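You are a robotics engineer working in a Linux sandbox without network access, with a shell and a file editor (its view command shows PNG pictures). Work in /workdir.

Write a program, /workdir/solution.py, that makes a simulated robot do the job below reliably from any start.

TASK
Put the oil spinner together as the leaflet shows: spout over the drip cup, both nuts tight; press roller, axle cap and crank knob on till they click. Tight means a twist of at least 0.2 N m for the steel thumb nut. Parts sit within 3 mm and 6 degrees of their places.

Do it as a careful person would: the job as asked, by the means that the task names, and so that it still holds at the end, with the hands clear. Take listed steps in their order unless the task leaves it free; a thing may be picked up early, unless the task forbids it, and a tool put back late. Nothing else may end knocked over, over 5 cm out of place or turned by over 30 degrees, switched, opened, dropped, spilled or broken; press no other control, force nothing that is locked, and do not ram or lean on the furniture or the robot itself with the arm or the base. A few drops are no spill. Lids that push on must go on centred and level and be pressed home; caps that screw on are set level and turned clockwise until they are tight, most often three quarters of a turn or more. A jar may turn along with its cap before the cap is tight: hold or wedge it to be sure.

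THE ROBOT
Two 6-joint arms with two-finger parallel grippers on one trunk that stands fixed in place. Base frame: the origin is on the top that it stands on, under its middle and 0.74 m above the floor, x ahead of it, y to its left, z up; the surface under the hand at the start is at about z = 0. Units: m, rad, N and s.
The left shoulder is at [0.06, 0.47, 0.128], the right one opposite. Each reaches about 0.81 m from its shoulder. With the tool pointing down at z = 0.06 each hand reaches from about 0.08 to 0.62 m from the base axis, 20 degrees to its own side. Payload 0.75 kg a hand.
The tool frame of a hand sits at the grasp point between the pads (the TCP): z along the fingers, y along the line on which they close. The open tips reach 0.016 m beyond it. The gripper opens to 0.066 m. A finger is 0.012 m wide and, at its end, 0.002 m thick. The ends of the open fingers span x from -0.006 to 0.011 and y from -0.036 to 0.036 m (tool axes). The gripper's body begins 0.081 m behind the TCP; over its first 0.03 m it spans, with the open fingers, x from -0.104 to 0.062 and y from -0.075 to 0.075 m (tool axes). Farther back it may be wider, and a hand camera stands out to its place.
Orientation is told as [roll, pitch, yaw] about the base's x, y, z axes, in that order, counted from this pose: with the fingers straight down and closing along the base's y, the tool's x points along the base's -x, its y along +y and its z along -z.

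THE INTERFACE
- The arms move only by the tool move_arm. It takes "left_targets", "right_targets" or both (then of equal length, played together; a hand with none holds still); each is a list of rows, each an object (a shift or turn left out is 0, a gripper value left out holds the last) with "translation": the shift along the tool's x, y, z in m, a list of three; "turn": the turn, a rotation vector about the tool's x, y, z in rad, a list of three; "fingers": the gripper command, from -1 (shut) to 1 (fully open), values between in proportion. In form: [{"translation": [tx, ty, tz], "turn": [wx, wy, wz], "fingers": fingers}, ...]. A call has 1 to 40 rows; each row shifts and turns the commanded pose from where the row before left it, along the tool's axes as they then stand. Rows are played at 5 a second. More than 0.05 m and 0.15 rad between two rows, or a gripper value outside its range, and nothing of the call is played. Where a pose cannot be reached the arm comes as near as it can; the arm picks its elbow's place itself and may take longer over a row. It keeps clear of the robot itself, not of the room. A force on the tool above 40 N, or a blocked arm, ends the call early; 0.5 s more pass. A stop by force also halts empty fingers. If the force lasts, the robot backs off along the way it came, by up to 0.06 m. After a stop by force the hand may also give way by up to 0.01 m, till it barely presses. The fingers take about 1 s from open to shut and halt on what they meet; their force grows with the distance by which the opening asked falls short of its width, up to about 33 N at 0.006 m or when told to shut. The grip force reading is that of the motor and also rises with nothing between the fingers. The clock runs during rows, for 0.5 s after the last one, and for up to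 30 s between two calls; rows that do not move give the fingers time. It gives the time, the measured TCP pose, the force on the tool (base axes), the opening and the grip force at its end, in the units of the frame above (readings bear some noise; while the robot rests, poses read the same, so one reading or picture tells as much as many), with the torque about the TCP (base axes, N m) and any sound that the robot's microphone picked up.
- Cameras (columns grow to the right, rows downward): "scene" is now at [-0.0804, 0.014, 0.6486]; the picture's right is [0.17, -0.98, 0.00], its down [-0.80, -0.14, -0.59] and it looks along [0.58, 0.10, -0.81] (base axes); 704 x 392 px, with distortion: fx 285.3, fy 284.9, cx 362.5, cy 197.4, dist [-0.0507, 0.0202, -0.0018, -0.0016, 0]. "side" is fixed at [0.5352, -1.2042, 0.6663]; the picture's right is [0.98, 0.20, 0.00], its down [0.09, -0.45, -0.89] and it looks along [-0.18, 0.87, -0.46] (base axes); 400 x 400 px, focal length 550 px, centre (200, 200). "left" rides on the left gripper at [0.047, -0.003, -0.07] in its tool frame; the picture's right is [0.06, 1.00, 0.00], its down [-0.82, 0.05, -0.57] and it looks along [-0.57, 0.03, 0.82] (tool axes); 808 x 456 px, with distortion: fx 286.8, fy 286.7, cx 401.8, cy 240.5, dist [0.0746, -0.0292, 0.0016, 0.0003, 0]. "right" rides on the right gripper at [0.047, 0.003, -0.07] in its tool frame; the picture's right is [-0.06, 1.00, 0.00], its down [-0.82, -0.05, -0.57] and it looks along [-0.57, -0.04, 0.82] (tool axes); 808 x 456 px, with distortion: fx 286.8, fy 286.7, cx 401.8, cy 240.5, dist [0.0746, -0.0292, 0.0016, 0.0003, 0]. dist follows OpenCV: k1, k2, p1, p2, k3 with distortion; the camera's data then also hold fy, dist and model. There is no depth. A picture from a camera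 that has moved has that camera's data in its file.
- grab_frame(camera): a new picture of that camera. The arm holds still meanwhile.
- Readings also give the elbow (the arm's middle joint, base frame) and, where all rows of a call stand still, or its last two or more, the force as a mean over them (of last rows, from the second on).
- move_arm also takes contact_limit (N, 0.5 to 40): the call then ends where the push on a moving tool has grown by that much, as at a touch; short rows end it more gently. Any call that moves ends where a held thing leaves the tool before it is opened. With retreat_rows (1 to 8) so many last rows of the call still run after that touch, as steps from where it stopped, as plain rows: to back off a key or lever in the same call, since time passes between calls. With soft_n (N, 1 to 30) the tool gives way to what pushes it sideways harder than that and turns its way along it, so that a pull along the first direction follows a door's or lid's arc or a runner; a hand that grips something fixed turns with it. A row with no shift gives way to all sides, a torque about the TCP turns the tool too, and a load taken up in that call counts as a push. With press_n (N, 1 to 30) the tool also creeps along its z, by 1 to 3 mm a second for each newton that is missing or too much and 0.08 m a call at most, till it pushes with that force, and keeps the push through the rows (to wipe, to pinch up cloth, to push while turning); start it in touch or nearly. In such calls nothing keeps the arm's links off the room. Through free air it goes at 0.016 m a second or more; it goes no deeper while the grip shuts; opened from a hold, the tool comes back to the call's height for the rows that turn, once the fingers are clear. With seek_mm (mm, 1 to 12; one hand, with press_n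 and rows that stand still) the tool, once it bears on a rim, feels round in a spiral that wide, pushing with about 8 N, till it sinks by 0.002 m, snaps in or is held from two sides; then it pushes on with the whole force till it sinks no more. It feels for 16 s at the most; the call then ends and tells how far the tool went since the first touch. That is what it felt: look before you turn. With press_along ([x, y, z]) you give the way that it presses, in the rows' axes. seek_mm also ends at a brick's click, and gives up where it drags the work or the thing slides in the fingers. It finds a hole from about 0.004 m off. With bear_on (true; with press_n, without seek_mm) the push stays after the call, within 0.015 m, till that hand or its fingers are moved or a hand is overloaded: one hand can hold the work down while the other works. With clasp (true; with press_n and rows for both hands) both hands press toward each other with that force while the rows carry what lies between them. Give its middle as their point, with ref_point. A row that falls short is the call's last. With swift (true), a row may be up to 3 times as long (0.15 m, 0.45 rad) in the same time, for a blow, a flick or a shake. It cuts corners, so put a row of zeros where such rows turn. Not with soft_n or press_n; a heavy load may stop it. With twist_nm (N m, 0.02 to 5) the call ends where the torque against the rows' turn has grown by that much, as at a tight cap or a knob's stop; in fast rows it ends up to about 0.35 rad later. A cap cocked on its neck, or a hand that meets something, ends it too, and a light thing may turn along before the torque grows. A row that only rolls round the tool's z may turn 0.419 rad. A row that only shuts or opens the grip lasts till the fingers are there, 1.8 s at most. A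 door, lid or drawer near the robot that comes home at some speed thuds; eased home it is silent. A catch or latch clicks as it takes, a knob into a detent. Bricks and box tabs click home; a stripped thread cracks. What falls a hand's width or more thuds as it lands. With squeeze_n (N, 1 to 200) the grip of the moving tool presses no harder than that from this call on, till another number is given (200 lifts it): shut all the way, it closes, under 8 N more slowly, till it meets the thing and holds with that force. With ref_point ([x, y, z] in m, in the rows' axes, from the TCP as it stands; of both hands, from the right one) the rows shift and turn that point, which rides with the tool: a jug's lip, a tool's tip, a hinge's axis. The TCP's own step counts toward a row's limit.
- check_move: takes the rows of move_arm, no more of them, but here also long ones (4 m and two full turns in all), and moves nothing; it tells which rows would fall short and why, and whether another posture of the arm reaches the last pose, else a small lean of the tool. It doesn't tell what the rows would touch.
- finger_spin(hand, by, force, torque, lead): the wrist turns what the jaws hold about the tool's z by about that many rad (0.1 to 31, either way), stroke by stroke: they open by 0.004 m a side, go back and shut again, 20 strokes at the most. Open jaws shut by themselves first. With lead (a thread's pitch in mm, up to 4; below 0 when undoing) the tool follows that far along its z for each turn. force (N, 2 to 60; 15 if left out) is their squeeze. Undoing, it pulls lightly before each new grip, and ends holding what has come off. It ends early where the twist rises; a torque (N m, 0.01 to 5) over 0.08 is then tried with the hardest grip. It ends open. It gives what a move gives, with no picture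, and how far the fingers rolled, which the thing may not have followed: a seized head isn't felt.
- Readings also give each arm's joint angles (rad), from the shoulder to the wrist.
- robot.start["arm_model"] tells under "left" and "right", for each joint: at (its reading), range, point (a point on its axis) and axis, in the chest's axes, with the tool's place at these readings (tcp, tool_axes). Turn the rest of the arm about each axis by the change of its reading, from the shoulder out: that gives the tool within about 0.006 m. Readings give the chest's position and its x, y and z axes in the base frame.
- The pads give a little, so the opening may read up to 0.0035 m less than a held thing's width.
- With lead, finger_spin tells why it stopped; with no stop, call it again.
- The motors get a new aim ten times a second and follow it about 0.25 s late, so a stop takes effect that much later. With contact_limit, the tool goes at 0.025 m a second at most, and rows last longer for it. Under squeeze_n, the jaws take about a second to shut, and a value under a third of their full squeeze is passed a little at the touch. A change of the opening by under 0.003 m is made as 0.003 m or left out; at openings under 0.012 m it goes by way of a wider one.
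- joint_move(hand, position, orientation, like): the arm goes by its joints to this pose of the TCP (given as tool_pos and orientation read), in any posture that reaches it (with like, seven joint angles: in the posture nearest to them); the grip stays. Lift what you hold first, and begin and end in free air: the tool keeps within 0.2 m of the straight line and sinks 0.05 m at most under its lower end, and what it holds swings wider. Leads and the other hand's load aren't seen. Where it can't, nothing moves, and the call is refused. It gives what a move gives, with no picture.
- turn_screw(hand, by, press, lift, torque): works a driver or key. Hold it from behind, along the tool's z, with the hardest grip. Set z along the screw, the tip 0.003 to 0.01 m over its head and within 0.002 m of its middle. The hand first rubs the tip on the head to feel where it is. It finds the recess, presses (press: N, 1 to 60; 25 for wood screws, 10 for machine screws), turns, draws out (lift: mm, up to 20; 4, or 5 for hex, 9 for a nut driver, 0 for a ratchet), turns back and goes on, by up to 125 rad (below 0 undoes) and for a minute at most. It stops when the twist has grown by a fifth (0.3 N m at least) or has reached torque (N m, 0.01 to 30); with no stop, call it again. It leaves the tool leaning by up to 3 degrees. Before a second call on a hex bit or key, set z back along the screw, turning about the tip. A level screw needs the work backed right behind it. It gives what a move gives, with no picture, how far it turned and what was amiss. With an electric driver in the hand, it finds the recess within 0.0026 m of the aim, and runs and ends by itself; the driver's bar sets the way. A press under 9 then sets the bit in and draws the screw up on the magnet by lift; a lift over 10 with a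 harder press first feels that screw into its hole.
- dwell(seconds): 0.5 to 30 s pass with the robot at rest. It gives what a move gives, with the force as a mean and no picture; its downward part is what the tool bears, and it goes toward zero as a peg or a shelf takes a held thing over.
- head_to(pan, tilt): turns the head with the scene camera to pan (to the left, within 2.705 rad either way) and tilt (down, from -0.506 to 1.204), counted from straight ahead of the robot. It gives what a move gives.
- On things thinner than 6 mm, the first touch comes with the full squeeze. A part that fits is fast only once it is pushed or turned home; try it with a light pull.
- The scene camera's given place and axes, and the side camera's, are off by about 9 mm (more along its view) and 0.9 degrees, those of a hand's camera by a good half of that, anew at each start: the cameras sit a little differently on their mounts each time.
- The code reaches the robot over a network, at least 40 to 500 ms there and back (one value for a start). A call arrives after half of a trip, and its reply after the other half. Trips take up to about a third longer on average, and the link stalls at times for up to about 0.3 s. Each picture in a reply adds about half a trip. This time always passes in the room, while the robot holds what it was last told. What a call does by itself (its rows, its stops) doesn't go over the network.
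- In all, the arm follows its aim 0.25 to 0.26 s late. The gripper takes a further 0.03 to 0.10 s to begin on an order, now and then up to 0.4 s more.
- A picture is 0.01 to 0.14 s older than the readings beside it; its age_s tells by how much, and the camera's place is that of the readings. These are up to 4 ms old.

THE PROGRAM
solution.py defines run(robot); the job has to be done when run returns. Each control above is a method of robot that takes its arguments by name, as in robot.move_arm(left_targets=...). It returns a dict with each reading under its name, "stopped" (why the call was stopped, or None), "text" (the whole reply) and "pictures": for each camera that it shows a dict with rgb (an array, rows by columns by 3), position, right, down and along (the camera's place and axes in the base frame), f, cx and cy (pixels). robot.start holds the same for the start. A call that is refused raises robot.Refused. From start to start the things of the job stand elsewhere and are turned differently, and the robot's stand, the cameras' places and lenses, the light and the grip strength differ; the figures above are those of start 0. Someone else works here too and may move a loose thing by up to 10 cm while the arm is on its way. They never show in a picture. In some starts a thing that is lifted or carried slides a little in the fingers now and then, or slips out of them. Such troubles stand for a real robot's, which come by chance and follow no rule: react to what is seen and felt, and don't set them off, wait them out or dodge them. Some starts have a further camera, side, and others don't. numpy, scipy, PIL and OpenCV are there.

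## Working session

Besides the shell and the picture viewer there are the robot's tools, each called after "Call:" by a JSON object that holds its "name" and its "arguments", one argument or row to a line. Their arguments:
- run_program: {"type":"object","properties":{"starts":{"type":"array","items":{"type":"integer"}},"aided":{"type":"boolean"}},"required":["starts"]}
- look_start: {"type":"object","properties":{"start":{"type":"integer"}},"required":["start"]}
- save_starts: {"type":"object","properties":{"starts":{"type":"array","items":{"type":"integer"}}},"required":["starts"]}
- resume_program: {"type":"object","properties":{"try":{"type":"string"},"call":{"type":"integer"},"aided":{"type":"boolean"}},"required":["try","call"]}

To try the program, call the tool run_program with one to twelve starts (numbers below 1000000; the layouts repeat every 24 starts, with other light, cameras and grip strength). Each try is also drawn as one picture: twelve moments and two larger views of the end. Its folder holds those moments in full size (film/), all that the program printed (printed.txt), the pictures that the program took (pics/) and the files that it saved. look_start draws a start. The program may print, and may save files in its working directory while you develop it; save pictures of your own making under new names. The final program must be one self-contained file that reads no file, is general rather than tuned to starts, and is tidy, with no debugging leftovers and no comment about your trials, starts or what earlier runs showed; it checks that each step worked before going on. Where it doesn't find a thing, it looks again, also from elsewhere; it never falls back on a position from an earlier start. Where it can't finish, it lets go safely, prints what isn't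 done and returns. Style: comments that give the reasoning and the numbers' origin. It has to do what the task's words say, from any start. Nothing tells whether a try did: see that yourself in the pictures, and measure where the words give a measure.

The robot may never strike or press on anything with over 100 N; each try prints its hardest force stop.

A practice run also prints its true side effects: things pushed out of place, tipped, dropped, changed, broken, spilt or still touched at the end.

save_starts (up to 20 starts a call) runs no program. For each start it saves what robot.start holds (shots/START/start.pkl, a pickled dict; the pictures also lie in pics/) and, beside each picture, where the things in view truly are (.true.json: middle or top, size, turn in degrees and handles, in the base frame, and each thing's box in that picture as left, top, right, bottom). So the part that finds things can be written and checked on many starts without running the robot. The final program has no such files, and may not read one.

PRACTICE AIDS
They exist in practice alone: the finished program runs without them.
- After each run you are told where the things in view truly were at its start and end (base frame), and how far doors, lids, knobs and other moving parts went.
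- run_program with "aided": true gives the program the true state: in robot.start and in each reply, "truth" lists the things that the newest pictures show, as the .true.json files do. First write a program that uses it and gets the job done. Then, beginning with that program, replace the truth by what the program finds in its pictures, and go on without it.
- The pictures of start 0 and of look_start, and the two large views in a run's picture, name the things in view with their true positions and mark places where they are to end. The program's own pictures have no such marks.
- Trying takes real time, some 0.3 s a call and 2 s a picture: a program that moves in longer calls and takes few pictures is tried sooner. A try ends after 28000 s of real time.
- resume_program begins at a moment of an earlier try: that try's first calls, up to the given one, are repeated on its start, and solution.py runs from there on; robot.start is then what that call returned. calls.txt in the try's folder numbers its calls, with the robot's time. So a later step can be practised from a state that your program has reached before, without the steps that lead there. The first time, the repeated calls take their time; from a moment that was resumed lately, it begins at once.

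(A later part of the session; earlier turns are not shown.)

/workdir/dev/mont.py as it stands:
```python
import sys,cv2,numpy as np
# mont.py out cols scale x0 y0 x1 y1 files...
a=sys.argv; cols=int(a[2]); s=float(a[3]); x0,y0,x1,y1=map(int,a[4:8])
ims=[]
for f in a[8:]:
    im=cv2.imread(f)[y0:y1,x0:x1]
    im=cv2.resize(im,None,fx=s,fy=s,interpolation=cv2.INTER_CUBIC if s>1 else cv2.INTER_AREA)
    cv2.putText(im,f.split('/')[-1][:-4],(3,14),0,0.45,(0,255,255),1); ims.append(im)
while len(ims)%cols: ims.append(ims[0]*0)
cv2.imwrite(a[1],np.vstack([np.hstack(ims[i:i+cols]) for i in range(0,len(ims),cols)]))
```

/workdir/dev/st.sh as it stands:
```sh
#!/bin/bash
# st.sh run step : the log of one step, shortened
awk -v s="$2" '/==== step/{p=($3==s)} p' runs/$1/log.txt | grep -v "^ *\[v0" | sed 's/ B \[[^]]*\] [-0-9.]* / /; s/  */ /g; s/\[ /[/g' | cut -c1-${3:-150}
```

```bash
cd /workdir && python dev/mont.py /tmp/m.png 3 1 330 200 880 600 runs/043_start5/v1056_103.jpg runs/043_start5/v1058_104.jpg runs/043_start3/v1069_129.jpg runs/043_start5/v1109_110.jpg runs/043_start5/v1111_111.jpg runs/043_start3/v1003_122.jpg
```

```text
(no output)
```

View /tmp/m.png

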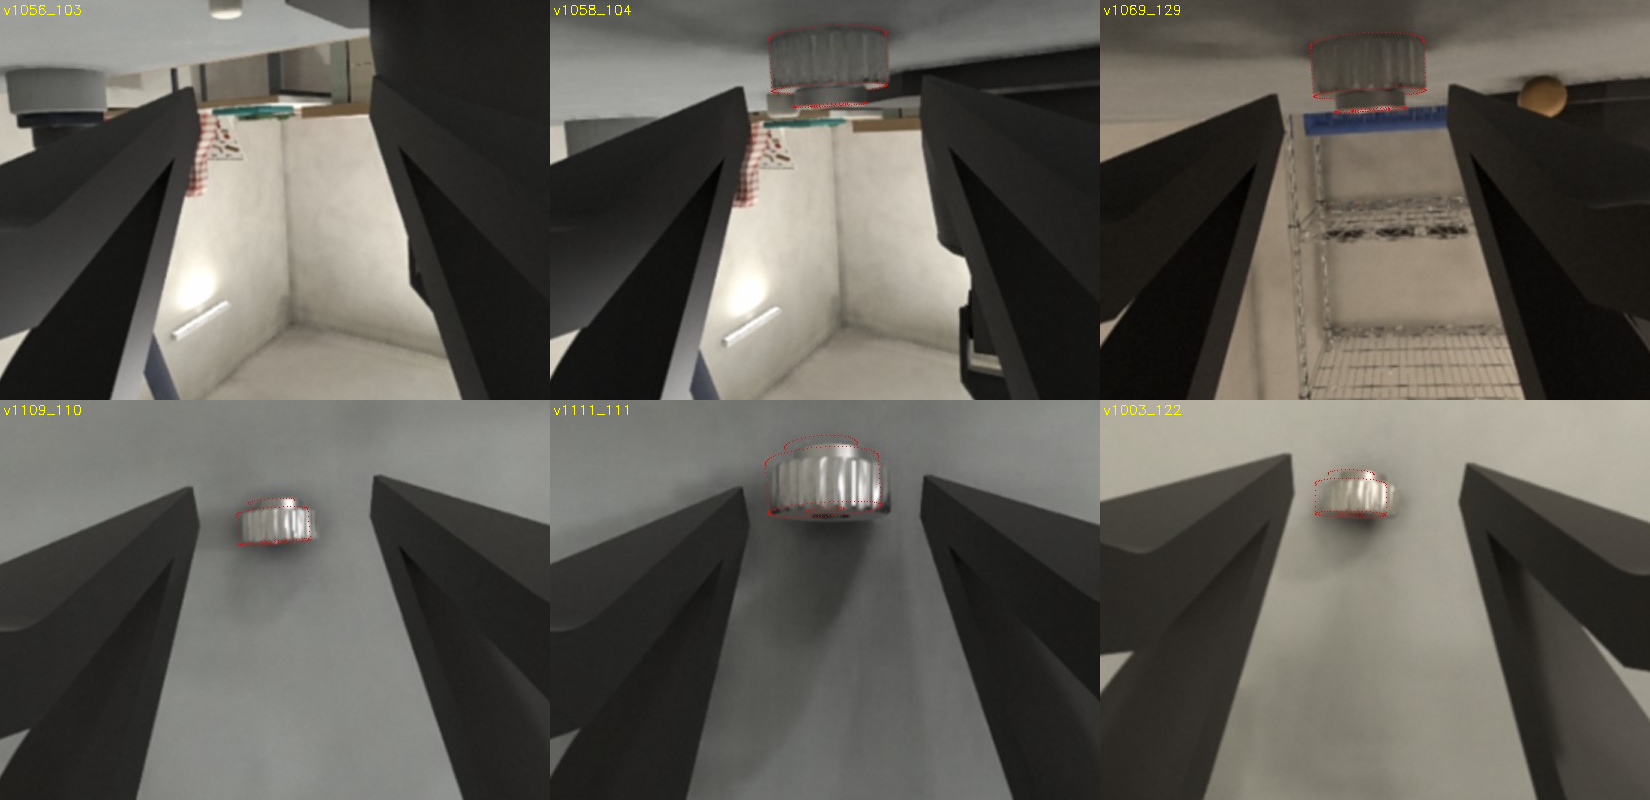

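```bash
cd /workdir && cat src/c_vision.py; dev/st.sh 043_start5 9 170 | grep -v "^ rest" | grep -v "^base\|^spot\|0.23 165" | tail -n 32
```

```text
# ---------------------------------------------------------------- pictures

# The outline of a finger as the hand's camera sees it (tool frame, mm, y outwards from the pad), fitted to
# pictures at several openings: its far edge, its tip and its near edge.
FINGER_EDGES = np.array([[(-3.6, 0.5, 9.3), (-21.2, 5.4, -38.8)],
                         [(9.3, 0.0, 14.8), (3.3, 0.0, 14.75)],
                         [(15.3, 17.7, -21.3), (7.6, 0.5, 17.4)]])

# Brightness and two colour differences.
OPPONENTS = np.float32([[1 / 3, 1, 0.5], [1 / 3, -1, 0.5], [1 / 3, 0, -1]])


def finger_edges(opening, side):
    return (FINGER_EDGES + [0, opening / MM / 2, 0]) * [1, side, 1]


class View:
    """One picture. pose is the camera's frame in the room; a hand's camera also has a mount and fingers in view."""

    def __init__(self, picture, opening=None):
        self.rgb = cv2.GaussianBlur(picture["rgb"].astype(np.float32), (0, 0), 0.7)
        self.tones = np.sqrt(self.rgb + 10) @ OPPONENTS    # the root evens out the grain of dark and light places
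        self.size = np.array(self.rgb.shape[1::-1])
        self.focal = np.array([picture["f"], picture.get("fy", picture["f"])])
        self.centre = np.array([picture["cx"], picture["cy"]])
        self.distortion = picture.get("dist", np.zeros(5))
        axes = Rotation.from_matrix(np.column_stack([picture["right"], picture["down"], picture["along"]]))
        self.read = self.pose = frame(axes.as_matrix(), picture["position"])
        self.opening, self.mount = opening, None

    @cached_property
    def tint(self):
        """Logs of brightness, of red to green and of blue to green, counted from those of the bare table."""
        logs = np.log(self.rgb + 4) @ np.float32([[1 / 3, 1, 0], [1 / 3, -1, -1], [1 / 3, 0, 1]])
        points = apply(inv(self.pose), np.column_stack(grid(span(0.03, 0.6, 0.01), span(-0.55, 0.6, 0.01), [0])))
        samples = np.vstack([self.sample(logs, self.project(points[self.shows(points)])), (np.log(120), 0, 0)])
        return logs - np.median(samples[length(samples[:, 1:]) < 0.28], axis=0).astype(np.float32)    # it is grey

    def project(self, points):
        """Pixels of points in the camera's frame."""
        depth = np.maximum(points[..., Z], MM)
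        x, y = np.clip(points[..., X] / depth, -2.2, 2.2), np.clip(points[..., Y] / depth, -1.4, 1.4)
        k1, k2, p1, p2, k3 = self.distortion
        r2 = np.minimum(x * x + y * y, 3.2)    # beyond the picture's corners the polynomial would fold back
        gain = 1 + r2 * (k1 + r2 * (k2 + r2 * k3))
        return self.centre + self.focal * np.stack([x * gain + 2 * p1 * x * y + p2 * (r2 + 2 * x * x),
                                                    y * gain + p1 * (r2 + 2 * y * y) + 2 * p2 * x * y], -1)

    def shows(self, points):
        """Which points (camera's frame) lie within the picture and not behind the fingers."""
        pixels = self.project(points)
        seen = (points[..., Z] > 0.02) & (pixels > 5).all(-1) & (pixels < self.size - 6).all(-1)
        if self.mount is not None:
            rays = unit(points @ self.mount[:3, :3].T)
            for side in (-1, 1):
                edges = finger_edges(self.opening, side) * MM - self.mount[:3, 3]
                normals = unit(np.cross(edges[:, 0], edges[:, 1]))
                normals *= np.sign(normals @ edges[[2, 0, 0], [0, 1, 1]].T).diagonal()[:, None]
                seen &= (rays @ normals.T < -0.012).any(-1)    # 0.012 rad is some three pixels
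            # The fingers' roots come into view from the sides as they shut.
            wide = (self.opening / 2 + 7 * MM) / (19 * MM)
            seen &= (rays[..., X] > -0.42 * rays[..., Z]) | (abs(rays[..., Y]) < wide * rays[..., Z])
        return seen

    def sample(self, image, pixels):
        flat = pixels.reshape(-1, 2).astype(np.float32)
        padded = np.resize(flat, (len(flat) // 1024 + 1, 1024, 2))    # remap takes 32767 rows or columns at most
        values = cv2.remap(image, padded, None, cv2.INTER_LINEAR, borderMode=cv2.BORDER_REPLICATE)
        return values.reshape((-1,) + image.shape[2:])[:len(flat)].reshape(pixels.shape[:-1] + image.shape[2:])

    def density(self, pose):
        """Points per metre of outline that make one every 2.5 pixels."""
        return 0.4 * self.focal[0] / max(length(self.pose[:3, 3] - pose[:3, 3]), 0.08)

    def outline(self, body, pose, others=None):
        """The body's edges that show: points (room), their pixels and the edges' normals in the picture."""
        eye = self.pose[:3, 3]
        points, tangents = body.outline(apply(inv(pose), eye), self.density(pose))
        points, tangents = apply(pose, points), tangents @ pose[:3, :3].T
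        seen = self.shows(apply(inv(self.pose), points))
        if others is not None:
            seen[seen] = ~others.hides(eye, points[seen])
        return points[seen], *self.trace(points[seen], tangents[seen])

    def trace(self, points, tangents):
        """The pixels of points on edges (room), and the edges' normals in the picture."""
        pixels, ahead = self.project(apply(inv(self.pose), np.array([points, points + 1e-4 * tangents])))
        return pixels, unit(ahead - pixels)[:, ::-1] * (1, -1)

    def edges_near(self, pixels, normals, reach):
        """How far along each normal the likeliest edge lies (pixels), and how strong it is (0 to 1)."""
        steps = np.arange(-reach - 1, reach + 1.01, 0.5)
        across = pixels[:, None] + steps[:, None] * normals[:, None]
        along = np.c_[-normals[:, Y], normals[:, X]][:, None]
        profile = sum(self.sample(self.tones, across + k * along) for k in (-1, 0, 1)) / 3
        slope = length(profile[:, 4:] - profile[:, :-4])
        before, here, after, steps = slope[:, :-2], slope[:, 1:-1], slope[:, 2:], steps[3:-3]
        peak = (here > before) & (here >= after) & (here > 0.25)    # the grain stays under 0.25
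        merit = peak * np.sqrt(np.minimum(here, 2.5)) * np.exp(-0.5 * (steps / (0.6 * reach)) ** 2)
        best = np.arange(len(pixels)), merit.argmax(1)
        summit = 0.25 * (before - after)[best] / np.minimum((before + after - 2 * here)[best], -1e-6)
        return np.where(peak[best], steps[best[1]] + summit, 0), peak[best] * np.minimum(here[best] / 1.5, 1)

    def has_edge(self, pixels, normals):
        gaps, strengths = self.edges_near(pixels, normals, 2)
        return (abs(gaps) < 0.9) & (strengths > 0)

    def contrast(self, image, pixels, offsets):
        """How much the image differs between the two sides of each pixel; 1.5 is a clear edge."""
        change = self.sample(image, pixels + offsets) - self.sample(image, pixels - offsets)
        return np.minimum(length(change.reshape(pixels.shape[:-1] + (image[0, 0].size,))), 1.5)

    def best_motion(self, body, pose, motions, others=None, image=None, blur=1.0):
        """The pose after that one of the motions (room) which brings the body's outline onto the most contrast."""
        points, _, normals = self.outline(body, pose, others)
        if len(points) < 6:
            return pose
        keep = slice(None, None, len(points) // 200 + 1)
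        points, offset = points[keep], 1.5 * blur * normals[keep]
        image = cv2.GaussianBlur(self.tones if image is None else image, (0, 0), blur)
        merit = [self.contrast(image, self.project(apply(inv(self.pose) @ some, points)), offset).mean(1)
                 for some in np.array_split(motions, len(motions) // 1000 + 1)]
        return motions[np.concatenate(merit).argmax()] @ pose


@dataclass
class Fit:
    pose: np.ndarray
    support: float        # the share of the outline that lies on an edge of the picture
    count: int            # the points of the outline that show
    weight: np.ndarray    # 6 x 6, how firmly the picture holds the pose (inverse covariance)


def fit(views, body, pose, spread, others=None, reach=6, expected=None, pivot=None):
    """Moves the body until its outline lies on the edges in the pictures.

    spread (three turns in degrees, three shifts in mm, in the pivot's frame) tells how far it may be from the
    expected pose; reach is how many pixels its outline may be off at first.
    """
    expected = pose if expected is None else expected
    pivot = shift(*expected[:3, 3]) if pivot is None else pivot
    prior = np.diag(1 / (np.array(spread) * np.repeat([DEG, MM], 3)) ** 2)
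    for reach in [r for r in (12, 9, 6, 4) if r <= reach] + [3, 2, 2]:
        rates, gaps, strengths = [], [], []
        for view in views:
            points, pixels, normals = view.outline(body, pose, others)
            gap, strength = view.edges_near(pixels, normals, reach)
            seen = inv(view.pose)
            pull = np.column_stack([((view.project(apply(seen, points + 1e-5 * axis)) - pixels) * normals).sum(1)
                                    for axis in pivot[:3, :3].T]) / 1e-5
            rates.append(np.c_[np.cross(apply(inv(pivot), points), pull), pull])
            gaps.append(gap)
            strengths.append(strength)
        rate, gap, strength = np.vstack(rates), np.concatenate(gaps), np.concatenate(strengths)
        if len(gap) < 6:
            return Fit(expected, 0.0, 0, np.zeros((6, 6)))
        strayed, step = step_of(inv(pivot) @ pose @ inv(expected) @ pivot), np.zeros(6)
        for _ in range(5):
            # Points on another edge count for little; neighbours err alike, so each is trusted to a pixel only.
            trust = strength / (1 + ((gap - rate @ step) / (0.17 * reach)) ** 2)
            weight = rate.T @ (trust[:, None] * rate)
            step = np.linalg.solve(weight + prior, rate.T @ (trust * gap) - prior @ strayed)
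        pose = pivot @ nudge(step) @ inv(pivot) @ pose
    return Fit(pose, np.mean((abs(gap - rate @ step) < 0.7) & (strength > 0)), len(gap), weight)


move thumb nut right False 10.00
measure thumb nut 0.63 [0.25 0.1 -0. ]
 [v1293_113]
measure thumb nut 0.59 [-0.28 0.3 -0.02]
 [v1295_114]
gripped thumb nut 24.60 30.00
 T [337.57 -366.15 13. ] tilt 90 yaw -160.00 [-0.003, 0.029] inhand err [-0.97 -0.9 0.99]
grip thumb nut 0.62 197 [-0.01 0.05 -0.21 -0.2 -0.06 0.02] free 0.63 [-0.09 0.83 -0.47 0.3 0.07 -0.24]
 [v1298_115]
 T [222.9 -314.24 67. ] tilt 90 yaw 140.00 [0.05, 0.083] inhand err [-2.07 -0.25 0.48]
slip? thumb nut 0.66 0.33 [-0. -0.51 -0.03 -0.33 -0.01 0.31] 24.60 votes 199 0 0 0
measure thumb nut 0.61 [1.44 -2.41 -0.03]
 [v1306_116]
chain thumb nut 49.83 [('right', np.int64(11)), ('left', np.int64(7))]
move thumb nut right False -35.00
measure thumb nut 0.41 [1.82 -2.96 -0.01]
 [v1308_117]
measure thumb nut 0.31 [-0.32 1.26 -0.02]
 [v1310_118]
gripped thumb nut 0.00 21.00
MISHAP the fingers did not shut on the thumb nut 
chain thumb nut 55.79 [('right', np.int64(11)), ('left', np.int64(7))]
move thumb nut right False -35.00
measure thumb nut 0.00 [1.33 -8. 0. ]
 [v1324_119]
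MISHAP the thumb nut is no longer where it was 
Traceback (most recent call last):
 File "solution.py", line 2623, in run
 assert b.persist(b.do,STEPS[k])
 ~~~~~~~~~^^^^^^^^^^^^^^^
AssertionError
```

```bash
cd /workdir && dev/st.sh 043_start4 1 170 | grep -v "^ rest" | grep -v "^base\|^spot" | head -100
```

```text
==== step 1 call 174 time 416.40 cpu 50.39
chain drip cup 7.06 [('right', np.int64(2))]
move drip cup right True -20.00
measure drip cup 0.84 [-3.11 2.76 -0.16]
measure drip cup 0.97 [-0.42 0.08 0.23]
gripped drip cup 47.40 7.20
 T [384. -272. 14.] tilt 0 yaw 181.00 [0.0, 0.028] inhand err [0.68 -0.99 -0.18]
grip drip cup 0.99 214 [0.06 -0.23 0.14 -0.49 -0. -0.01] free 0.99 [0.18 -0.2 0.07 0.01 0.02 0.02]
 >> DROPPED drip cup 8 [16.63 -352.14 161.7 ] [401.53 -263.5 161.7 ]
MISHAP dropped on purpose 
dumped hunt 206
 TRUE drip cup [-12. -360. 14.] tilt 0 [0.0, 0.028]
found drip cup 0.47 [-0.01 -0.36 0.01] 0.00
dumped hunt 219
 TRUE drip cup [-12. -360. 14.] tilt 0 [0.0, 0.028]
MISHAP the drip cup is nowhere to be seen 
dumped hunt 283
 TRUE drip cup [-12. -360. 14.] tilt 0 [0.0, 0.028]
found drip cup 0.43 [-0.01 -0.36 0.01] 0.00
dumped hunt 295
 TRUE drip cup [-12. -360. 14.] tilt 0 [0.0, 0.028]
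sighted drip cup 0.40 [-0.01 -0.36 0.01] 180.00 False
chain drip cup 27.24 [('right', np.int64(17)), ('right', np.int64(1))]
move drip cup right False -35.00
measure drip cup 0.25 [-2.86 -1.62 0.02]
MISHAP the drip cup is no longer where it was 
dumped hunt 363
 TRUE drip cup [-12. -360. 14.] tilt 0 [0.0, 0.028]
found drip cup 0.60 [-0.01 -0.36 0.01] 0.00
dumped hunt 377
 TRUE drip cup [-12. -360. 14.] tilt 0 [0.0, 0.028]
found drip cup 0.32 [-0.01 -0.36 0.01] 0.00
dumped hunt 390
 TRUE drip cup [-12. -360. 14.] tilt 0 [0.0, 0.028]
MISHAP the drip cup is nowhere to be seen 
dumped hunt 451
 TRUE drip cup [-12. -360. 14.] tilt 0 [0.0, 0.028]
found drip cup 0.64 [-0.01 -0.36 0.01] 0.00
dumped hunt 465
 TRUE drip cup [-12. -360. 14.] tilt 0 [0.0, 0.028]
MISHAP the drip cup is nowhere to be seen 
dumped hunt 529
 TRUE drip cup [-12. -360. 14.] tilt 0 [0.0, 0.028]
sighted drip cup 0.59 [-0.01 -0.36 0.01] 0.00 False
chain drip cup 14.20 [('right', np.int64(1))]
move drip cup right True -30.00
measure drip cup 0.87 [-0.39 1.34 0.01]
measure drip cup 0.97 [-0.07 0.25 0.31]
gripped drip cup 47.40 6.80
 T [410. -287. 14.] tilt 0 yaw 193.00 [0.0, 0.028] inhand err [1.03 -0.61 -0.26]
grip drip cup 1.00 213 [0.02 -0.16 0.06 -0.48 0. -0.03] free 0.99 [0.04 -0.1 0.02 0.01 0.01 0.01]
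 T [-1. -118. 93.] tilt 40 yaw 234.00 [0.061, 0.124] inhand err [-7.38 2.02 5.27]
 wide 0.08 0.30 [-0.79 -35.7 -1.17 -3.47 0.46 -2.27]
slip? drip cup 0.30 28.44 [-0.79 -35.7 -1.17 -3.47 0.46 -2.27] 47.40 votes 213 201 10 24
 drift 0.89 249 [-0.29 -0.03 0.02]
 off [-0.14 0. -0.12 -1.29 0.55 59.41]
 T [-1. -116. 43.] tilt 40 yaw 234.00 [0.012, 0.074] inhand err [-6.38 1.16 5.14]
 wide 0.11 0.34 [-0.82 -35.48 -1.16 -3.56 0.43 -2.09]
slip? drip cup 0.34 28.31 [-0.82 -35.48 -1.16 -3.56 0.43 -2.09] 47.40 votes 213 200 7 30
SLIPPED
MISHAP the drip cup has turned in the fingers 
 T [436. 171. 81.] tilt 94 yaw -13.00 [0.049, 0.113] inhand err [-2.87 0.21 1.72]
slip? drip cup 0.52 1.98 [0.61 -2.64 0.41 0.67 0.5 -1.22] 47.40 votes 237 42 32 19
measure drip cup 0.02 [8.3 8.21 0. ]
MISHAP the drip cup is no longer where it was 
Traceback (most recent call last):
 File "solution.py", line 2623, in run
 assert b.persist(b.do,STEPS[k])
 ~~~~~~~~~^^^^^^^^^^^^^^^
AssertionError
```

```bash
cd /workdir && for r in 043_start0 043_start5 043_start3; do echo "--- $r"; dev/st.sh $r 7 150 | grep -v "^ rest" | grep -v "^base\|^spot\|^ T\|drift\| off " | head -48; done
```

```text
--- 043_start0
==== step 7 call 494 time 961.00 cpu 166.25
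chain bridge bar 2.93 [('right', np.int64(44))]
move bridge bar right True 30.00
measure bridge bar 0.14 [-6.59 3.62 0.01]
MISHAP the bridge bar is no longer where it was 
found bridge bar 0.83 [0.36 -0.19 0.02] 0.00
orient bridge bar [0.77] -0.79
sighted bridge bar 0.83 [0.36 -0.19 0.02] 0.00 False
chain bridge bar 2.77 [('right', np.int64(44))]
move bridge bar right True 30.00
measure bridge bar 0.96 [-0.14 -0.62 -0.26]
measure bridge bar 0.79 [-0.36 0.08 0.52]
gripped bridge bar 35.60 33.10
grip bridge bar 0.88 207 [-0.02 0.11 -0.11 -0.03 0.03 0.03] free 0.89 [-0.08 0.04 0.05 -0.15 0.01 0.03]
 >> DROPPED bridge bar 7 [346.54 -230.42 139.21] [263.72 -28.85 139.21]
MISHAP dropped on purpose 
dumped hunt 540
sighted bridge bar 0.87 [0.36 -0.19 0.02] 0.00 False
measure bridge bar 0.81 [-0.03 -0.43 0.07]
orient bridge bar [0.45] -0.78
chain bridge bar 3.94 [('right', np.int64(69))]
move bridge bar right True 37.00
measure bridge bar 0.95 [-0.12 0.17 0.31]
measure bridge bar 0.88 [0.06 -0.11 -0.06]
gripped bridge bar 35.60 33.50
grip bridge bar 0.92 179 [-0.02 0.07 -0.07 0.28 0.07 -0.24] free 0.92 [-0.15 0.01 0.11 0.02 -0.01 -0.04]
slip? bridge bar 0.94 0.79 [0.02 -0.44 0.04 0.05 -0.01 0.07] 35.60 votes 179 2 0 2
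slip? bridge bar 0.96 0.80 [0.2 -0.44 -0.09 0.05 0.01 0.09] 35.60 votes 179 2 0 2
 settle 4 [0.2 0.02 0.12 -0.38 -1.09 -1.69] [52.58 -47.24 45.94 24.54 63.84 -41.69] [0.09 -0.12 -0.24 0.02 0.06 0.2 ] [9.4, 12.0, 2.4]
 settle 5 [0.59 -0.13 -0.05 0.55 0.43 -0.9 ] [52.57 -47.32 46.09 24.43 64.22 -41.71] [0.08 -0.12 -0.24 0.02 0.06 0.2 ] [-0.2, -1.4, -3.7]
settled 0.70 4.40
in -12.98 [-0.31 -0.3 -0.22 0.06 -0.16 11.02] [15.3, 21.6, 1.4]
down [0.15 0.18 -0.11 0.18 0.51 3.18] [13.2, 18.2, 1.9]
JIGGLE 0.00 [-0.08 0.2 -0.01 1.2 0.65 -0.11] [5.2, 6.9, 8.8]
 heights 0.83 0.83 -0.40 -0.40
seated bridge bar 0.77 0.83 115 [-0.15 -0.1 -0. -0.05 0.5 -0.4 ]
--- 043_start5
==== step 7 call 581 time 1315.50 cpu 207.58
chain bridge bar 13.78 [('right', np.int64(64)), ('left', np.int64(56))]
move bridge bar right False 0.00
measure bridge bar 0.31 [15.1 8.9 -0.18]
MISHAP the bridge bar is no longer where it was 
found bridge bar 0.57 [0.48 -0.14 0.02] 0.00
orient bridge bar [0.53] -0.73
sighted bridge bar 0.57 [0.48 -0.14 0.02] 0.00 False
found bridge bar 0.72 [0.48 -0.14 0.02] 0.00
orient bridge bar [0.46] -0.61
sighted bridge bar 0.72 [0.48 -0.14 0.02] 0.00 False
found bridge bar 0.65 [0.48 -0.15 0.02] 0.00
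orient bridge bar [-0.61] -0.78
sighted bridge bar 0.65 [0.48 -0.15 0.02] 0.00 False
found bridge bar 0.59 [0.48 -0.15 0.02] 0.00
orient bridge bar [-0.23] -0.47
sighted bridge bar 0.59 [0.48 -0.15 0.02] 0.00 False
found bridge bar 0.56 [0.48 -0.16 0.02] 0.00
orient bridge bar [0.] -0.46
sighted bridge bar 0.56 [0.48 -0.16 0.02] 0.00 False
found bridge bar 0.57 [0.48 -0.14 0.02] 0.00
orient bridge bar [0.72] -0.83
sighted bridge bar 0.57 [0.48 -0.14 0.02] 0.00 False
found bridge bar 0.72 [0.47 -0.09 0.02] 0.00
orient bridge bar [0.] -0.23
sighted bridge bar 0.72 [0.47 -0.09 0.02] 0.00 False
measure bridge bar 0.54 [-0.94 6.39 -0.1 ]
orient bridge bar [-0.39] -0.43
measure bridge bar 0.51 [-1.52 10.55 0.04]
MISHAP the bridge bar is no longer where it was 
found bridge bar 0.71 [0.48 -0.14 0.02] 0.00
orient bridge bar [0.36] -0.73
sighted bridge bar 0.71 [0.48 -0.14 0.02] 0.00 False
found bridge bar 0.73 [0.48 -0.14 0.02] 0.00
orient bridge bar [0.48] -0.72
sighted bridge bar 0.73 [0.48 -0.14 0.02] 0.00 False
found bridge bar 0.58 [0.48 -0.14 0.02] 0.00
orient bridge bar [0.7] -0.83
sighted bridge bar 0.58 [0.48 -0.14 0.02] 0.00 False
found bridge bar 0.68 [0.48 -0.14 0.02] 0.00
orient bridge bar [0.58] -0.77
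sighted bridge bar 0.68 [0.48 -0.14 0.02] 0.00 False
found bridge bar 0.59 [0.48 -0.15 0.02] 0.00
orient bridge bar [-0.27] -0.51
sighted bridge bar 0.59 [0.48 -0.15 0.02] 0.00 False
found bridge bar 0.75 [0.48 -0.14 0.02] 0.00
orient bridge bar [-0.02] -0.61
sighted bridge bar 0.75 [0.48 -0.14 0.02] 0.00 False
--- 043_start3
==== step 7 call 585 time 1351.60 cpu 220.18
chain bridge bar 3.99 [('right', np.int64(44))]
move bridge bar right True 30.00
measure bridge bar 0.89 [0.47 0.24 -0.25]
measure bridge bar 0.82 [-0.01 -0.37 0.47]
gripped bridge bar 35.30 33.30
grip bridge bar 0.84 212 [-0.02 0.04 -0.28 0.21 0. -0.12] free 0.84 [0.02 -0. -0.02 0.07 0. -0.06]
 >> DROPPED bridge bar 5 [499.71 -336.48 111.12] [294.85 118.51 111.12]
MISHAP dropped on purpose 
dumped hunt 615
sighted bridge bar 0.91 [0.51 -0.32 0.02] 0.00 False
measure bridge bar 0.85 [0.07 0.05 -0.05]
orient bridge bar [0.4] -0.76
chain bridge bar 8.87 [('right', np.int64(25))]
move bridge bar right True -30.00
measure bridge bar 0.83 [-0.03 -0.46 0.44]
measure bridge bar 0.77 [0.17 0.1 -0.17]
gripped bridge bar 35.30 33.10
grip bridge bar 0.77 168 [0.09 0.02 -0.11 -0.03 0.03 -0.17] free 0.80 [0.22 -0.11 0.11 0.01 -0.02 0.09]
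slip? bridge bar 0.79 0.07 [-0. 0.11 0.03 -0.05 -0. 0.1 ] 35.30 votes 168 0 0 0
slip? bridge bar 0.83 0.07 [0.04 0.09 0.05 -0.03 -0.01 0.09] 35.30 votes 168 0 0 0
settled 0.28 3.08
in -4.61 [-0.31 0.51 -0.52 -0.76 0.72 19.39] [1.0, 0.0, 5.8]
in2 -7.97 [0.13 0.24 -0.26 -1.54 0.59 16.03] [1.2, -2.3, 7.4]
down [0.47 1.17 -0.45 -1.65 0.94 15.02] [0.8, -1.2, 19.3]
JIGGLE 0.00 [0.14 0.24 -0.15 -1.64 0.86 14.61] [-14.3, -14.0, 4.9]
JIGGLE 135.00 [0.05 1.04 -0.73 -1.82 2.08 14.52] [-10.2, -12.3, 12.4]
JIGGLE 270.00 [0.09 0.92 -0.75 -1.6 2.09 14.34] [4.5, -1.9, 17.4]
JIGGLE 405.00 [0.09 0.92 -0.64 -1.71 2.02 14.44] [-7.5, -7.4, 7.0]
JIGGLE 540.00 [0.17 0.63 -0.51 -1.77 1.93 14.36] [-14.2, -18.1, 6.7]
JIGGLE 675.00 [0.82 1.09 -0.53 -1.82 1.96 14.48] [2.7, -0.3, 16.2]
JIGGLE 810.00 [-0.67 0.19 -0.1 -1.93 1.75 14.04] [-16.8, -14.5, 4.2]
JIGGLE 945.00 [1.71 0.91 -0.35 -1.98 1.84 14.22] [9.7, 6.9, 8.8]
MISHAP the bridge bar does not go all the way down 
slip? bridge bar 0.77 2.37 [-0.71 1.76 0.87 -0.1 0.01 -0.57] 35.30 votes 168 65 2 56
SLIPPED
measure bridge bar 0.85 [-0.27 2.38 -0.06]
measure bridge bar 0.94 [0.93 -0.43 -0.51]
orient bridge bar [0.62] -0.76
chain bridge bar 1.80 [('right', np.int64(41))]
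move bridge bar right True 8.00
measure bridge bar 0.89 [0.19 0.03 0.16]
measure bridge bar 0.89 [0.24 0.2 0.37]
gripped bridge bar 35.30 32.80
grip bridge bar 0.91 241 [-0.07 0.13 0.04 0.46 0.03 -0.06] free 0.92 [-0.09 0.02 0.02 0.05 0.02 -0.07]
slip? bridge bar 0.89 0.45 [0.13 0.14 0.02 -0.08 -0.03 0.19] 35.30 votes 241 0 0 0
slip? bridge bar 0.91 0.45 [0.12 0.16 0.01 -0.05 -0.04 0.16] 35.30 votes 241 0 0 0
settled 0.34 4.29
```

```bash
cd /workdir && dev/st.sh 043_start3 7 150 | grep -v "^ rest" | grep -v "^base\|^spot\|drift\| off \|JIGGLE [1-8]" | tail -n +26 | head -90
```

```text
 T [1. 1. 199.] tilt 0 yaw 0.00 [0.178, 0.22] inhand err [0.49 0.82 -0.04]
slip? bridge bar 0.83 0.07 [0.04 0.09 0.05 -0.03 -0.01 0.09] 35.30 votes 168 0 0 0
settled 0.28 3.08
in -4.61 [-0.31 0.51 -0.52 -0.76 0.72 19.39] [1.0, 0.0, 5.8]
in2 -7.97 [0.13 0.24 -0.26 -1.54 0.59 16.03] [1.2, -2.3, 7.4]
down [0.47 1.17 -0.45 -1.65 0.94 15.02] [0.8, -1.2, 19.3]
JIGGLE 0.00 [0.14 0.24 -0.15 -1.64 0.86 14.61] [-14.3, -14.0, 4.9]
JIGGLE 945.00 [1.71 0.91 -0.35 -1.98 1.84 14.22] [9.7, 6.9, 8.8]
MISHAP the bridge bar does not go all the way down 
 T [159. -290. 96.] tilt 1 yaw 238.00 [0.073, 0.118] inhand err [-0.34 -0.23 1.6 ]
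slip? bridge bar 0.77 2.37 [-0.71 1.76 0.87 -0.1 0.01 -0.57] 35.30 votes 168 65 2 56
SLIPPED
measure bridge bar 0.85 [-0.27 2.38 -0.06]
measure bridge bar 0.94 [0.93 -0.43 -0.51]
orient bridge bar [0.62] -0.76
chain bridge bar 1.80 [('right', np.int64(41))]
move bridge bar right True 8.00
measure bridge bar 0.89 [0.19 0.03 0.16]
measure bridge bar 0.89 [0.24 0.2 0.37]
gripped bridge bar 35.30 32.80
 T [159. -288. 21.] tilt 0 yaw 239.00 [0.0, 0.041] inhand err [-0.1 0.09 0.54]
grip bridge bar 0.91 241 [-0.07 0.13 0.04 0.46 0.03 -0.06] free 0.92 [-0.09 0.02 0.02 0.05 0.02 -0.07]
 T [2. 2. 209.] tilt 0 yaw 0.00 [0.188, 0.231] inhand err [0.37 -0.04 -0.66]
slip? bridge bar 0.89 0.45 [0.13 0.14 0.02 -0.08 -0.03 0.19] 35.30 votes 241 0 0 0
 T [2. 2. 209.] tilt 0 yaw 0.00 [0.188, 0.231] inhand err [0.37 -0.04 -0.66]
 T [1. 1. 197.] tilt 0 yaw 0.00 [0.175, 0.218] inhand err [-0.23 -0.32 0.21]
slip? bridge bar 0.91 0.45 [0.12 0.16 0.01 -0.05 -0.04 0.16] 35.30 votes 241 0 0 0
settled 0.34 4.29
in -2.86 [0.57 0.84 0.04 1.19 1.06 21.14] [14.0, 18.8, 6.8]
in2 -2.77 [0.68 0.83 0.09 1.39 1.18 21.23] [3.3, 1.3, 11.4]
BLOCKED
 T [1. 3. 196.] tilt 1 yaw 0.00 [0.174, 0.218] inhand err [0.62 0.72 -0.26]
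slip? bridge bar 0.90 1.67 [0.1 0.77 0.01 -0.04 -0.03 0.14] 35.30 votes 241 55 2 52
settled 0.36 3.87
in -4.43 [0.23 0.46 -0.19 -0.84 0.34 19.57] [13.9, 17.4, 5.4]
in2 -7.68 [0.22 0.34 -0.09 -1.25 0.31 16.32] [1.5, 0.1, 10.0]
down [0.97 1.21 -0.22 -1.32 0.62 15.44] [5.0, 6.7, 22.9]
JIGGLE 0.00 [0.25 0.68 -0.1 -1.35 0.66 15.27] [-12.8, -11.6, 5.1]
JIGGLE 945.00 [0.52 0.55 -0.34 -0.69 0.93 9.12] [7.6, 5.0, 20.5]
MISHAP the bridge bar does not go all the way down 
 T [161. -227. 100.] tilt 5 yaw 29.00 [0.068, 0.131] inhand err [0.75 -1.67 2.51]
 wide 0.40 0.82 [-0. -4.62 0.34 -0.08 -0.01 -0.15]
slip? bridge bar 0.82 9.99 [-0. -4.62 0.34 -0.08 -0.01 -0.15] 35.30 votes 241 149 8 110
SLIPPED
measure bridge bar 0.84 [1.51 1.62 -0.1 ]
measure bridge bar 0.86 [0.25 -0.18 -0.29]
orient bridge bar [0.83] -0.76
chain bridge bar 2.43 [('right', np.int64(67))]
move bridge bar right True 22.00
measure bridge bar 0.96 [-0.04 -0.06 0.36]
measure bridge bar 0.92 [0.02 -0.01 0.11]
gripped bridge bar 35.30 33.20
 T [161. -227. 21.] tilt 0 yaw 29.00 [0.0, 0.041] inhand err [0.2 -0.26 0.41]
grip bridge bar 0.96 170 [0.01 0.02 0.08 0.03 -0. -0.13] free 0.96 [0.03 0.01 -0.01 0.01 0. -0.03]
 T [1. 0. 209.] tilt 0 yaw 0.00 [0.188, 0.23] inhand err [0.26 0.56 -0.06]
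slip? bridge bar 0.95 0.49 [0.4 -0.28 -0.16 0.16 0.02 0.17] 35.30 votes 169 0 0 0
 T [1. 0. 209.] tilt 0 yaw 0.00 [0.188, 0.23] inhand err [0.26 0.56 -0.06]
 T [0. 3. 197.] tilt 0 yaw 0.00 [0.176, 0.218] inhand err [0.39 1. -0.72]
slip? bridge bar 0.88 0.63 [-0.1 -0.39 0.03 0.16 0.01 0.1 ] 35.30 votes 169 0 0 0
 settle 4 [0.1 -0.24 0.17 -1.36 -0.29 -1.42] [48.99 -51.67 48.91 12.75 78.66 -38.73] [0.22 0.13 -0.5 0.03 0.04 0.09] [-1.1, -2.2, 1.6]
 settle 5 [0.21 -0.3 -0.02 -0.27 -1.06 -0.85] [49.14 -51.56 48.84 12.73 78.77 -38.74] [0.2 0.13 -0.5 0.03 0.09 0.09] [4.6, 5.3, -0.3]
 settle 6 [0.32 -0.35 -0.05 -0.26 -0.63 -0.77] [49.11 -51.53 48.78 12.7 78.92 -38.75] [0.19 0.13 -0.5 0.03 0.11 0.09] [1.1, 1.9, -2.4]
settled 0.68 4.27
in -7.43 [-0.16 0.17 -0.27 -0.39 0.23 16.57] [14.5, 17.2, 5.7]
down [0.82 1.7 -0.51 -0.86 0.47 16. ] [-2.3, -6.4, 14.5]
JIGGLE 0.00 [0.21 0.66 -0.13 -0.84 0.56 16.28] [-6.5, -8.5, 10.0]
JIGGLE 945.00 [0.77 1.02 -0.47 -0.94 1.18 15.62] [3.8, -0.7, 22.7]
MISHAP the bridge bar does not go all the way down 
 T [162. -228. 96.] tilt 2 yaw 29.00 [0.07, 0.121] inhand err [0.67 -0.82 0.46]
slip? bridge bar 0.88 3.60 [-1.34 -1.87 0.74 0.27 -0.01 -0.81] 35.30 votes 169 96 6 87
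SLIPPED
measure bridge bar 0.96 [1. 1.73 -0.07]
measure bridge bar 0.83 [0.34 0.08 -0.4 ]
orient bridge bar [0.8] -0.77
chain bridge bar 2.69 [('left', np.int64(57))]
move bridge bar left True 37.00
measure bridge bar 0.87 [-0.19 -1.26 0.57]
measure bridge bar 0.83 [-0.33 -0.01 0.88]
gripped bridge bar 35.30 33.00
 T [161. -228. 21.] tilt 0 yaw 30.00 [0.0, 0.041] inhand err [-0.29 0.31 -0.47]
grip bridge bar 0.88 202 [-0.17 0.15 -0.36 0.21 0.03 -0.05] free 0.88 [-0.23 0. 0.13 0.02 0. -0.01]
 T [0. -1. 208.] tilt 0 yaw 0.00 [0.188, 0.229] inhand err [-0.38 -0.07 -0.86]
slip? bridge bar 0.89 0.24 [0.1 0.03 -0.13 0.07 0.02 0.12] 35.30 votes 202 0 0 0
 T [0. -1. 208.] tilt 0 yaw 0.00 [0.187, 0.229] inhand err [-0.38 -0.07 -0.86]
 T [-2. 1. 195.] tilt 0 yaw 0.00 [0.175, 0.216] inhand err [-0.47 -0.11 -0.94]
slip? bridge bar 0.88 0.26 [0.07 0.05 -0.13 0.04 0.02 0.15] 35.30 votes 202 0 0 0
settled 0.69 3.53
in -7.53 [0.28 -0.11 -0.06 -0.94 1.01 16.47] [0.3, -0.8, 2.2]
down [0.29 -0.55 0.24 0.49 0.82 5.49] [2.9, -1.0, 5.2]
JIGGLE 0.00 [-0.11 0.29 -0.02 0.25 0.82 5.02] [-12.0, 19.2, -3.0]
```

```bash
cd /workdir && for d in runs/03[1-9]* runs/04*; do [ -f $d/log.txt ] && awk -v r=$(basename $d) '/==== step/{s=$3} /^JIGGLE/{j[s]++} /all the way down/{f[s]++} END{o="";for(k in j) o=o" s"k":"j[k] (f[k]?"F"f[k]:""); if(o!="")print r,o}' $d/log.txt; done; echo; grep -ah "^MISHAP" runs/03[6-9]*/log.txt runs/040*/log.txt | cut -c1-70 | sort | uniq -c | sort -rn | head -30
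```

```text
031_start10  s4:2 s6:1
031_start5  s7:8F1 s10:1
031_start6  s4:2
031_start7  s4:5 s7:2
031_start9  s7:1
036_start11  s7:3
036_start7  s6:1 s7:1
039_start1  s4:8
039_start3  s5:3
040_start0  s4:2 s7:1
040_start10  s4:2
040_start2  s7:3 s10:1
040_start6  s4:2 s7:1
040_start7  s6:3
040_start8  s7:4
040_start9  s4:1
043_start0  s7:1
043_start3  s7:29F3
043_start9  s7:1

     14 MISHAP no grip takes the thumb nut to its place 
      7 MISHAP the axle cap is no longer where it was 
      6 MISHAP no place to put the bearing bush down 
      5 MISHAP the hand does not get to the nut 
      4 MISHAP the bearing bush has turned in the fingers 
      3 MISHAP the fingers did not shut on the nut 
      3 MISHAP the basket is no longer where it was 
      3 MISHAP stopped in row 6 (right hand): the held thing left the tool; th
      2 MISHAP the thumb nut does not sit in its place 
      2 MISHAP the crank knob does not go onto its pin 
      2 MISHAP stopped in row 6 (left hand): the held thing left the tool; the
      1 MISHAP the thumb nut is no longer where it was 
      1 MISHAP the lid has turned in the fingers 
      1 MISHAP the hand wheel is no longer where it was 
      1 MISHAP the fingers did not shut on the bearing bush 
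      1 MISHAP the drive roller does not go all the way down 
      1 MISHAP the crank knob lies the other way round 
      1 MISHAP the crank knob does not click 
      1 MISHAP the bridge bar is no longer where it was 
      1 MISHAP the bearing bush is no longer where it was 
      1 MISHAP stopped in row 10 (right hand): the held thing left the tool; t
      1 MISHAP no free way for the left hand 
```

```bash
cd /workdir && for x in "039_start1 4" "031_start7 4" "040_start8 7" "040_start7 6" "031_start5 7" "040_start2 7"; do echo "-- $x"; dev/st.sh $x 130 | grep "^in\|^down\|^JIG\|^seated" | head -12; done
```

```text
-- 039_start1 4
in -7.38 [0.19 -0.02 -0.14 0.26 1.25 40.12] [10.4, -18.3, 4.6]
down [0.27 -0.27 -0.53 1.35 1.14 3.55] [4.5, -6.4, 13.3]
JIGGLE 0.00 [0.41 -0.24 0.13 2.41 2.2 4.01] [-9.7, 21.1, -1.0]
JIGGLE 135.00 [-0.14 -0.41 0.11 1.53 2.06 3.6 ] [0.6, -4.3, 10.5]
JIGGLE 270.00 [0.29 -0.23 0.28 1.12 1.34 3.21] [11.2, -15.7, 3.1]
JIGGLE 405.00 [-0.01 -0.02 -0.23 2.04 2.39 3.76] [-11.3, 19.4, -1.7]
JIGGLE 540.00 [0.29 -0.64 0.15 -0.67 0.87 3.15] [8.6, -16.4, 3.7]
JIGGLE 675.00 [0.15 0.16 0.04 1.25 1.54 3.31] [-6.3, 14.7, -0.1]
JIGGLE 810.00 [-0.08 -0.41 -0.09 1.14 1.79 3.19] [7.0, -14.6, 4.1]
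JIGGLE 945.00 [0.42 -0.13 -0.08 -0.51 0.28 2.59] [9.4, -16.6, 2.8]
seated lid 0.35 0.65 193 [-0.01 -0.21 0. 0.47 0.16 0.32]
-- 031_start7 4
in -7.37 [0.18 -0.1 0.22 1.06 1.82 40.13] [7.7, -22.0, 6.7]
down [0.18 -0.18 -0.2 2.06 0.84 3.92] [3.4, -5.1, 12.2]
JIGGLE 0.00 [0.18 -0.22 0.03 2.18 0.83 3.82] [-4.8, 9.3, 7.6]
JIGGLE 135.00 [0.19 -0.64 -0.04 0.87 1.31 3.41] [6.5, -18.8, 6.4]
JIGGLE 270.00 [0.4 0.08 0.13 1.82 1.61 3.79] [-7.1, 18.8, -1.9]
JIGGLE 405.00 [0. -0.12 0.14 1.94 1.64 3.76] [-7.1, 14.5, 5.0]
JIGGLE 540.00 [0.47 -0.51 -0.03 0.28 0.72 2.96] [7.9, -19.2, 5.8]
seated lid 0.33 0.62 188 [0.36 -0.29 -0. -1.13 -0.7 0.58]
-- 040_start8 7
in -8.14 [-0.28 -0.04 -0.21 -0.73 -0.87 15.86] [16.2, 17.5, 1.5]
down [0.29 1.06 0. -0.77 -0.49 10.66] [5.1, 4.3, 16.0]
JIGGLE 0.00 [0.44 0.51 0.03 -0.75 -0.69 10.54] [-10.6, -13.9, 0.3]
JIGGLE 135.00 [-0.01 0.22 0.05 -0.78 -0.45 10.46] [-16.8, -21.6, 0.9]
JIGGLE 270.00 [0.8 0.62 0.13 0.43 -1.1 7.71] [14.2, 13.3, 2.3]
JIGGLE 405.00 [-0.6 -0.31 -0.02 0.17 0.09 1.42] [-13.3, -14.1, -5.9]
seated bridge bar 0.74 0.79 197 [0.26 0.2 -0. -0.23 0.66 -0.3 ]
-- 040_start7 6
in -7.93 [-0.08 -0.11 0.1 -0.14 -0.14 52.07] [3.3, 24.7, 4.4]
down [-0.29 -0.47 0.11 0.65 -0.46 7.79] [-3.3, -0.3, 8.3]
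JIGGLE 0.00 [0.23 0.15 -0.08 0.8 -0.25 7.05] [-8.1, -29.0, 2.6]
JIGGLE 135.00 [-0.39 -1.03 0. 0.47 -0.36 4.73] [5.0, 25.5, 1.0]
JIGGLE 270.00 [0.29 0.64 0.17 0.2 -0.49 2.04] [-6.2, -21.3, -0.2]
seated spacer sleeve 0.05 1.00 6 [0.07 -0.09 -0. -0.07 -0.06 -0.02]
seated spacer sleeve 0.50 0.54 112 [-0.02 0.41 -0. -0.37 0.21 0.01]
-- 031_start5 7
in -5.05 [-0.03 -0.44 -0.23 1.26 -1.18 18.95] [2.1, -3.5, 5.6]
in2 -9.74 [0.19 -0.01 0.01 2.56 -0.88 14.26] [-2.4, 4.1, 2.6]
down [-0.35 -0.81 -0.09 2.55 -0.86 10.6 ] [-4.2, 0.7, 18.4]
JIGGLE 0.00 [-0.48 0.17 -0.15 2.54 -0.82 10.21] [-11.2, 23.9, 4.4]
JIGGLE 135.00 [-0.13 -1.19 -0.16 2.69 -0.85 10.6 ] [-1.5, -4.2, 18.0]
JIGGLE 270.00 [0.04 0.04 -0.09 2.67 -0.83 10.11] [-5.5, 20.1, 2.8]
JIGGLE 405.00 [-0.94 -0.96 -0.28 2.82 -0.94 10.32] [-6.1, -1.0, 18.2]
JIGGLE 540.00 [0.3 -0.17 -0.24 2.75 -0.82 10.03] [-2.7, 15.9, 2.8]
JIGGLE 675.00 [-0.27 -0.62 -0.15 2.94 -0.88 10.11] [-7.2, 6.8, 20.6]
JIGGLE 810.00 [-0.36 -0.63 -0.2 2.9 -0.85 10.1 ] [-3.0, -2.3, 18.9]
JIGGLE 945.00 [-0.36 -0.74 -0.21 2.84 -0.89 10.16] [1.2, 1.4, 12.6]
in -8.63 [-0.13 -0.17 -0.29 -0.38 -0.11 15.37] [0.6, -2.7, 3.8]
-- 040_start2 7
in -8.72 [-0.08 -0.36 -0.23 -0.14 0.36 15.28] [14.1, 19.3, 2.8]
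down [0.14 0.15 -0.29 0.03 0.42 5.07] [10.0, 12.3, 2.6]
JIGGLE 0.00 [-0.03 0.84 -0.23 -0.17 0.55 5.13] [8.5, 10.9, 15.3]
JIGGLE 135.00 [0.22 -0.48 -0.17 -0.19 0.7 4.73] [-15.6, -22.7, -2.8]
JIGGLE 270.00 [0.05 0.37 0.05 1.17 -0.75 0.95] [14.4, 17.5, 3.4]
seated bridge bar 0.79 0.84 197 [-0.16 0.04 -0. 0.21 -0.71 -0.35]
```

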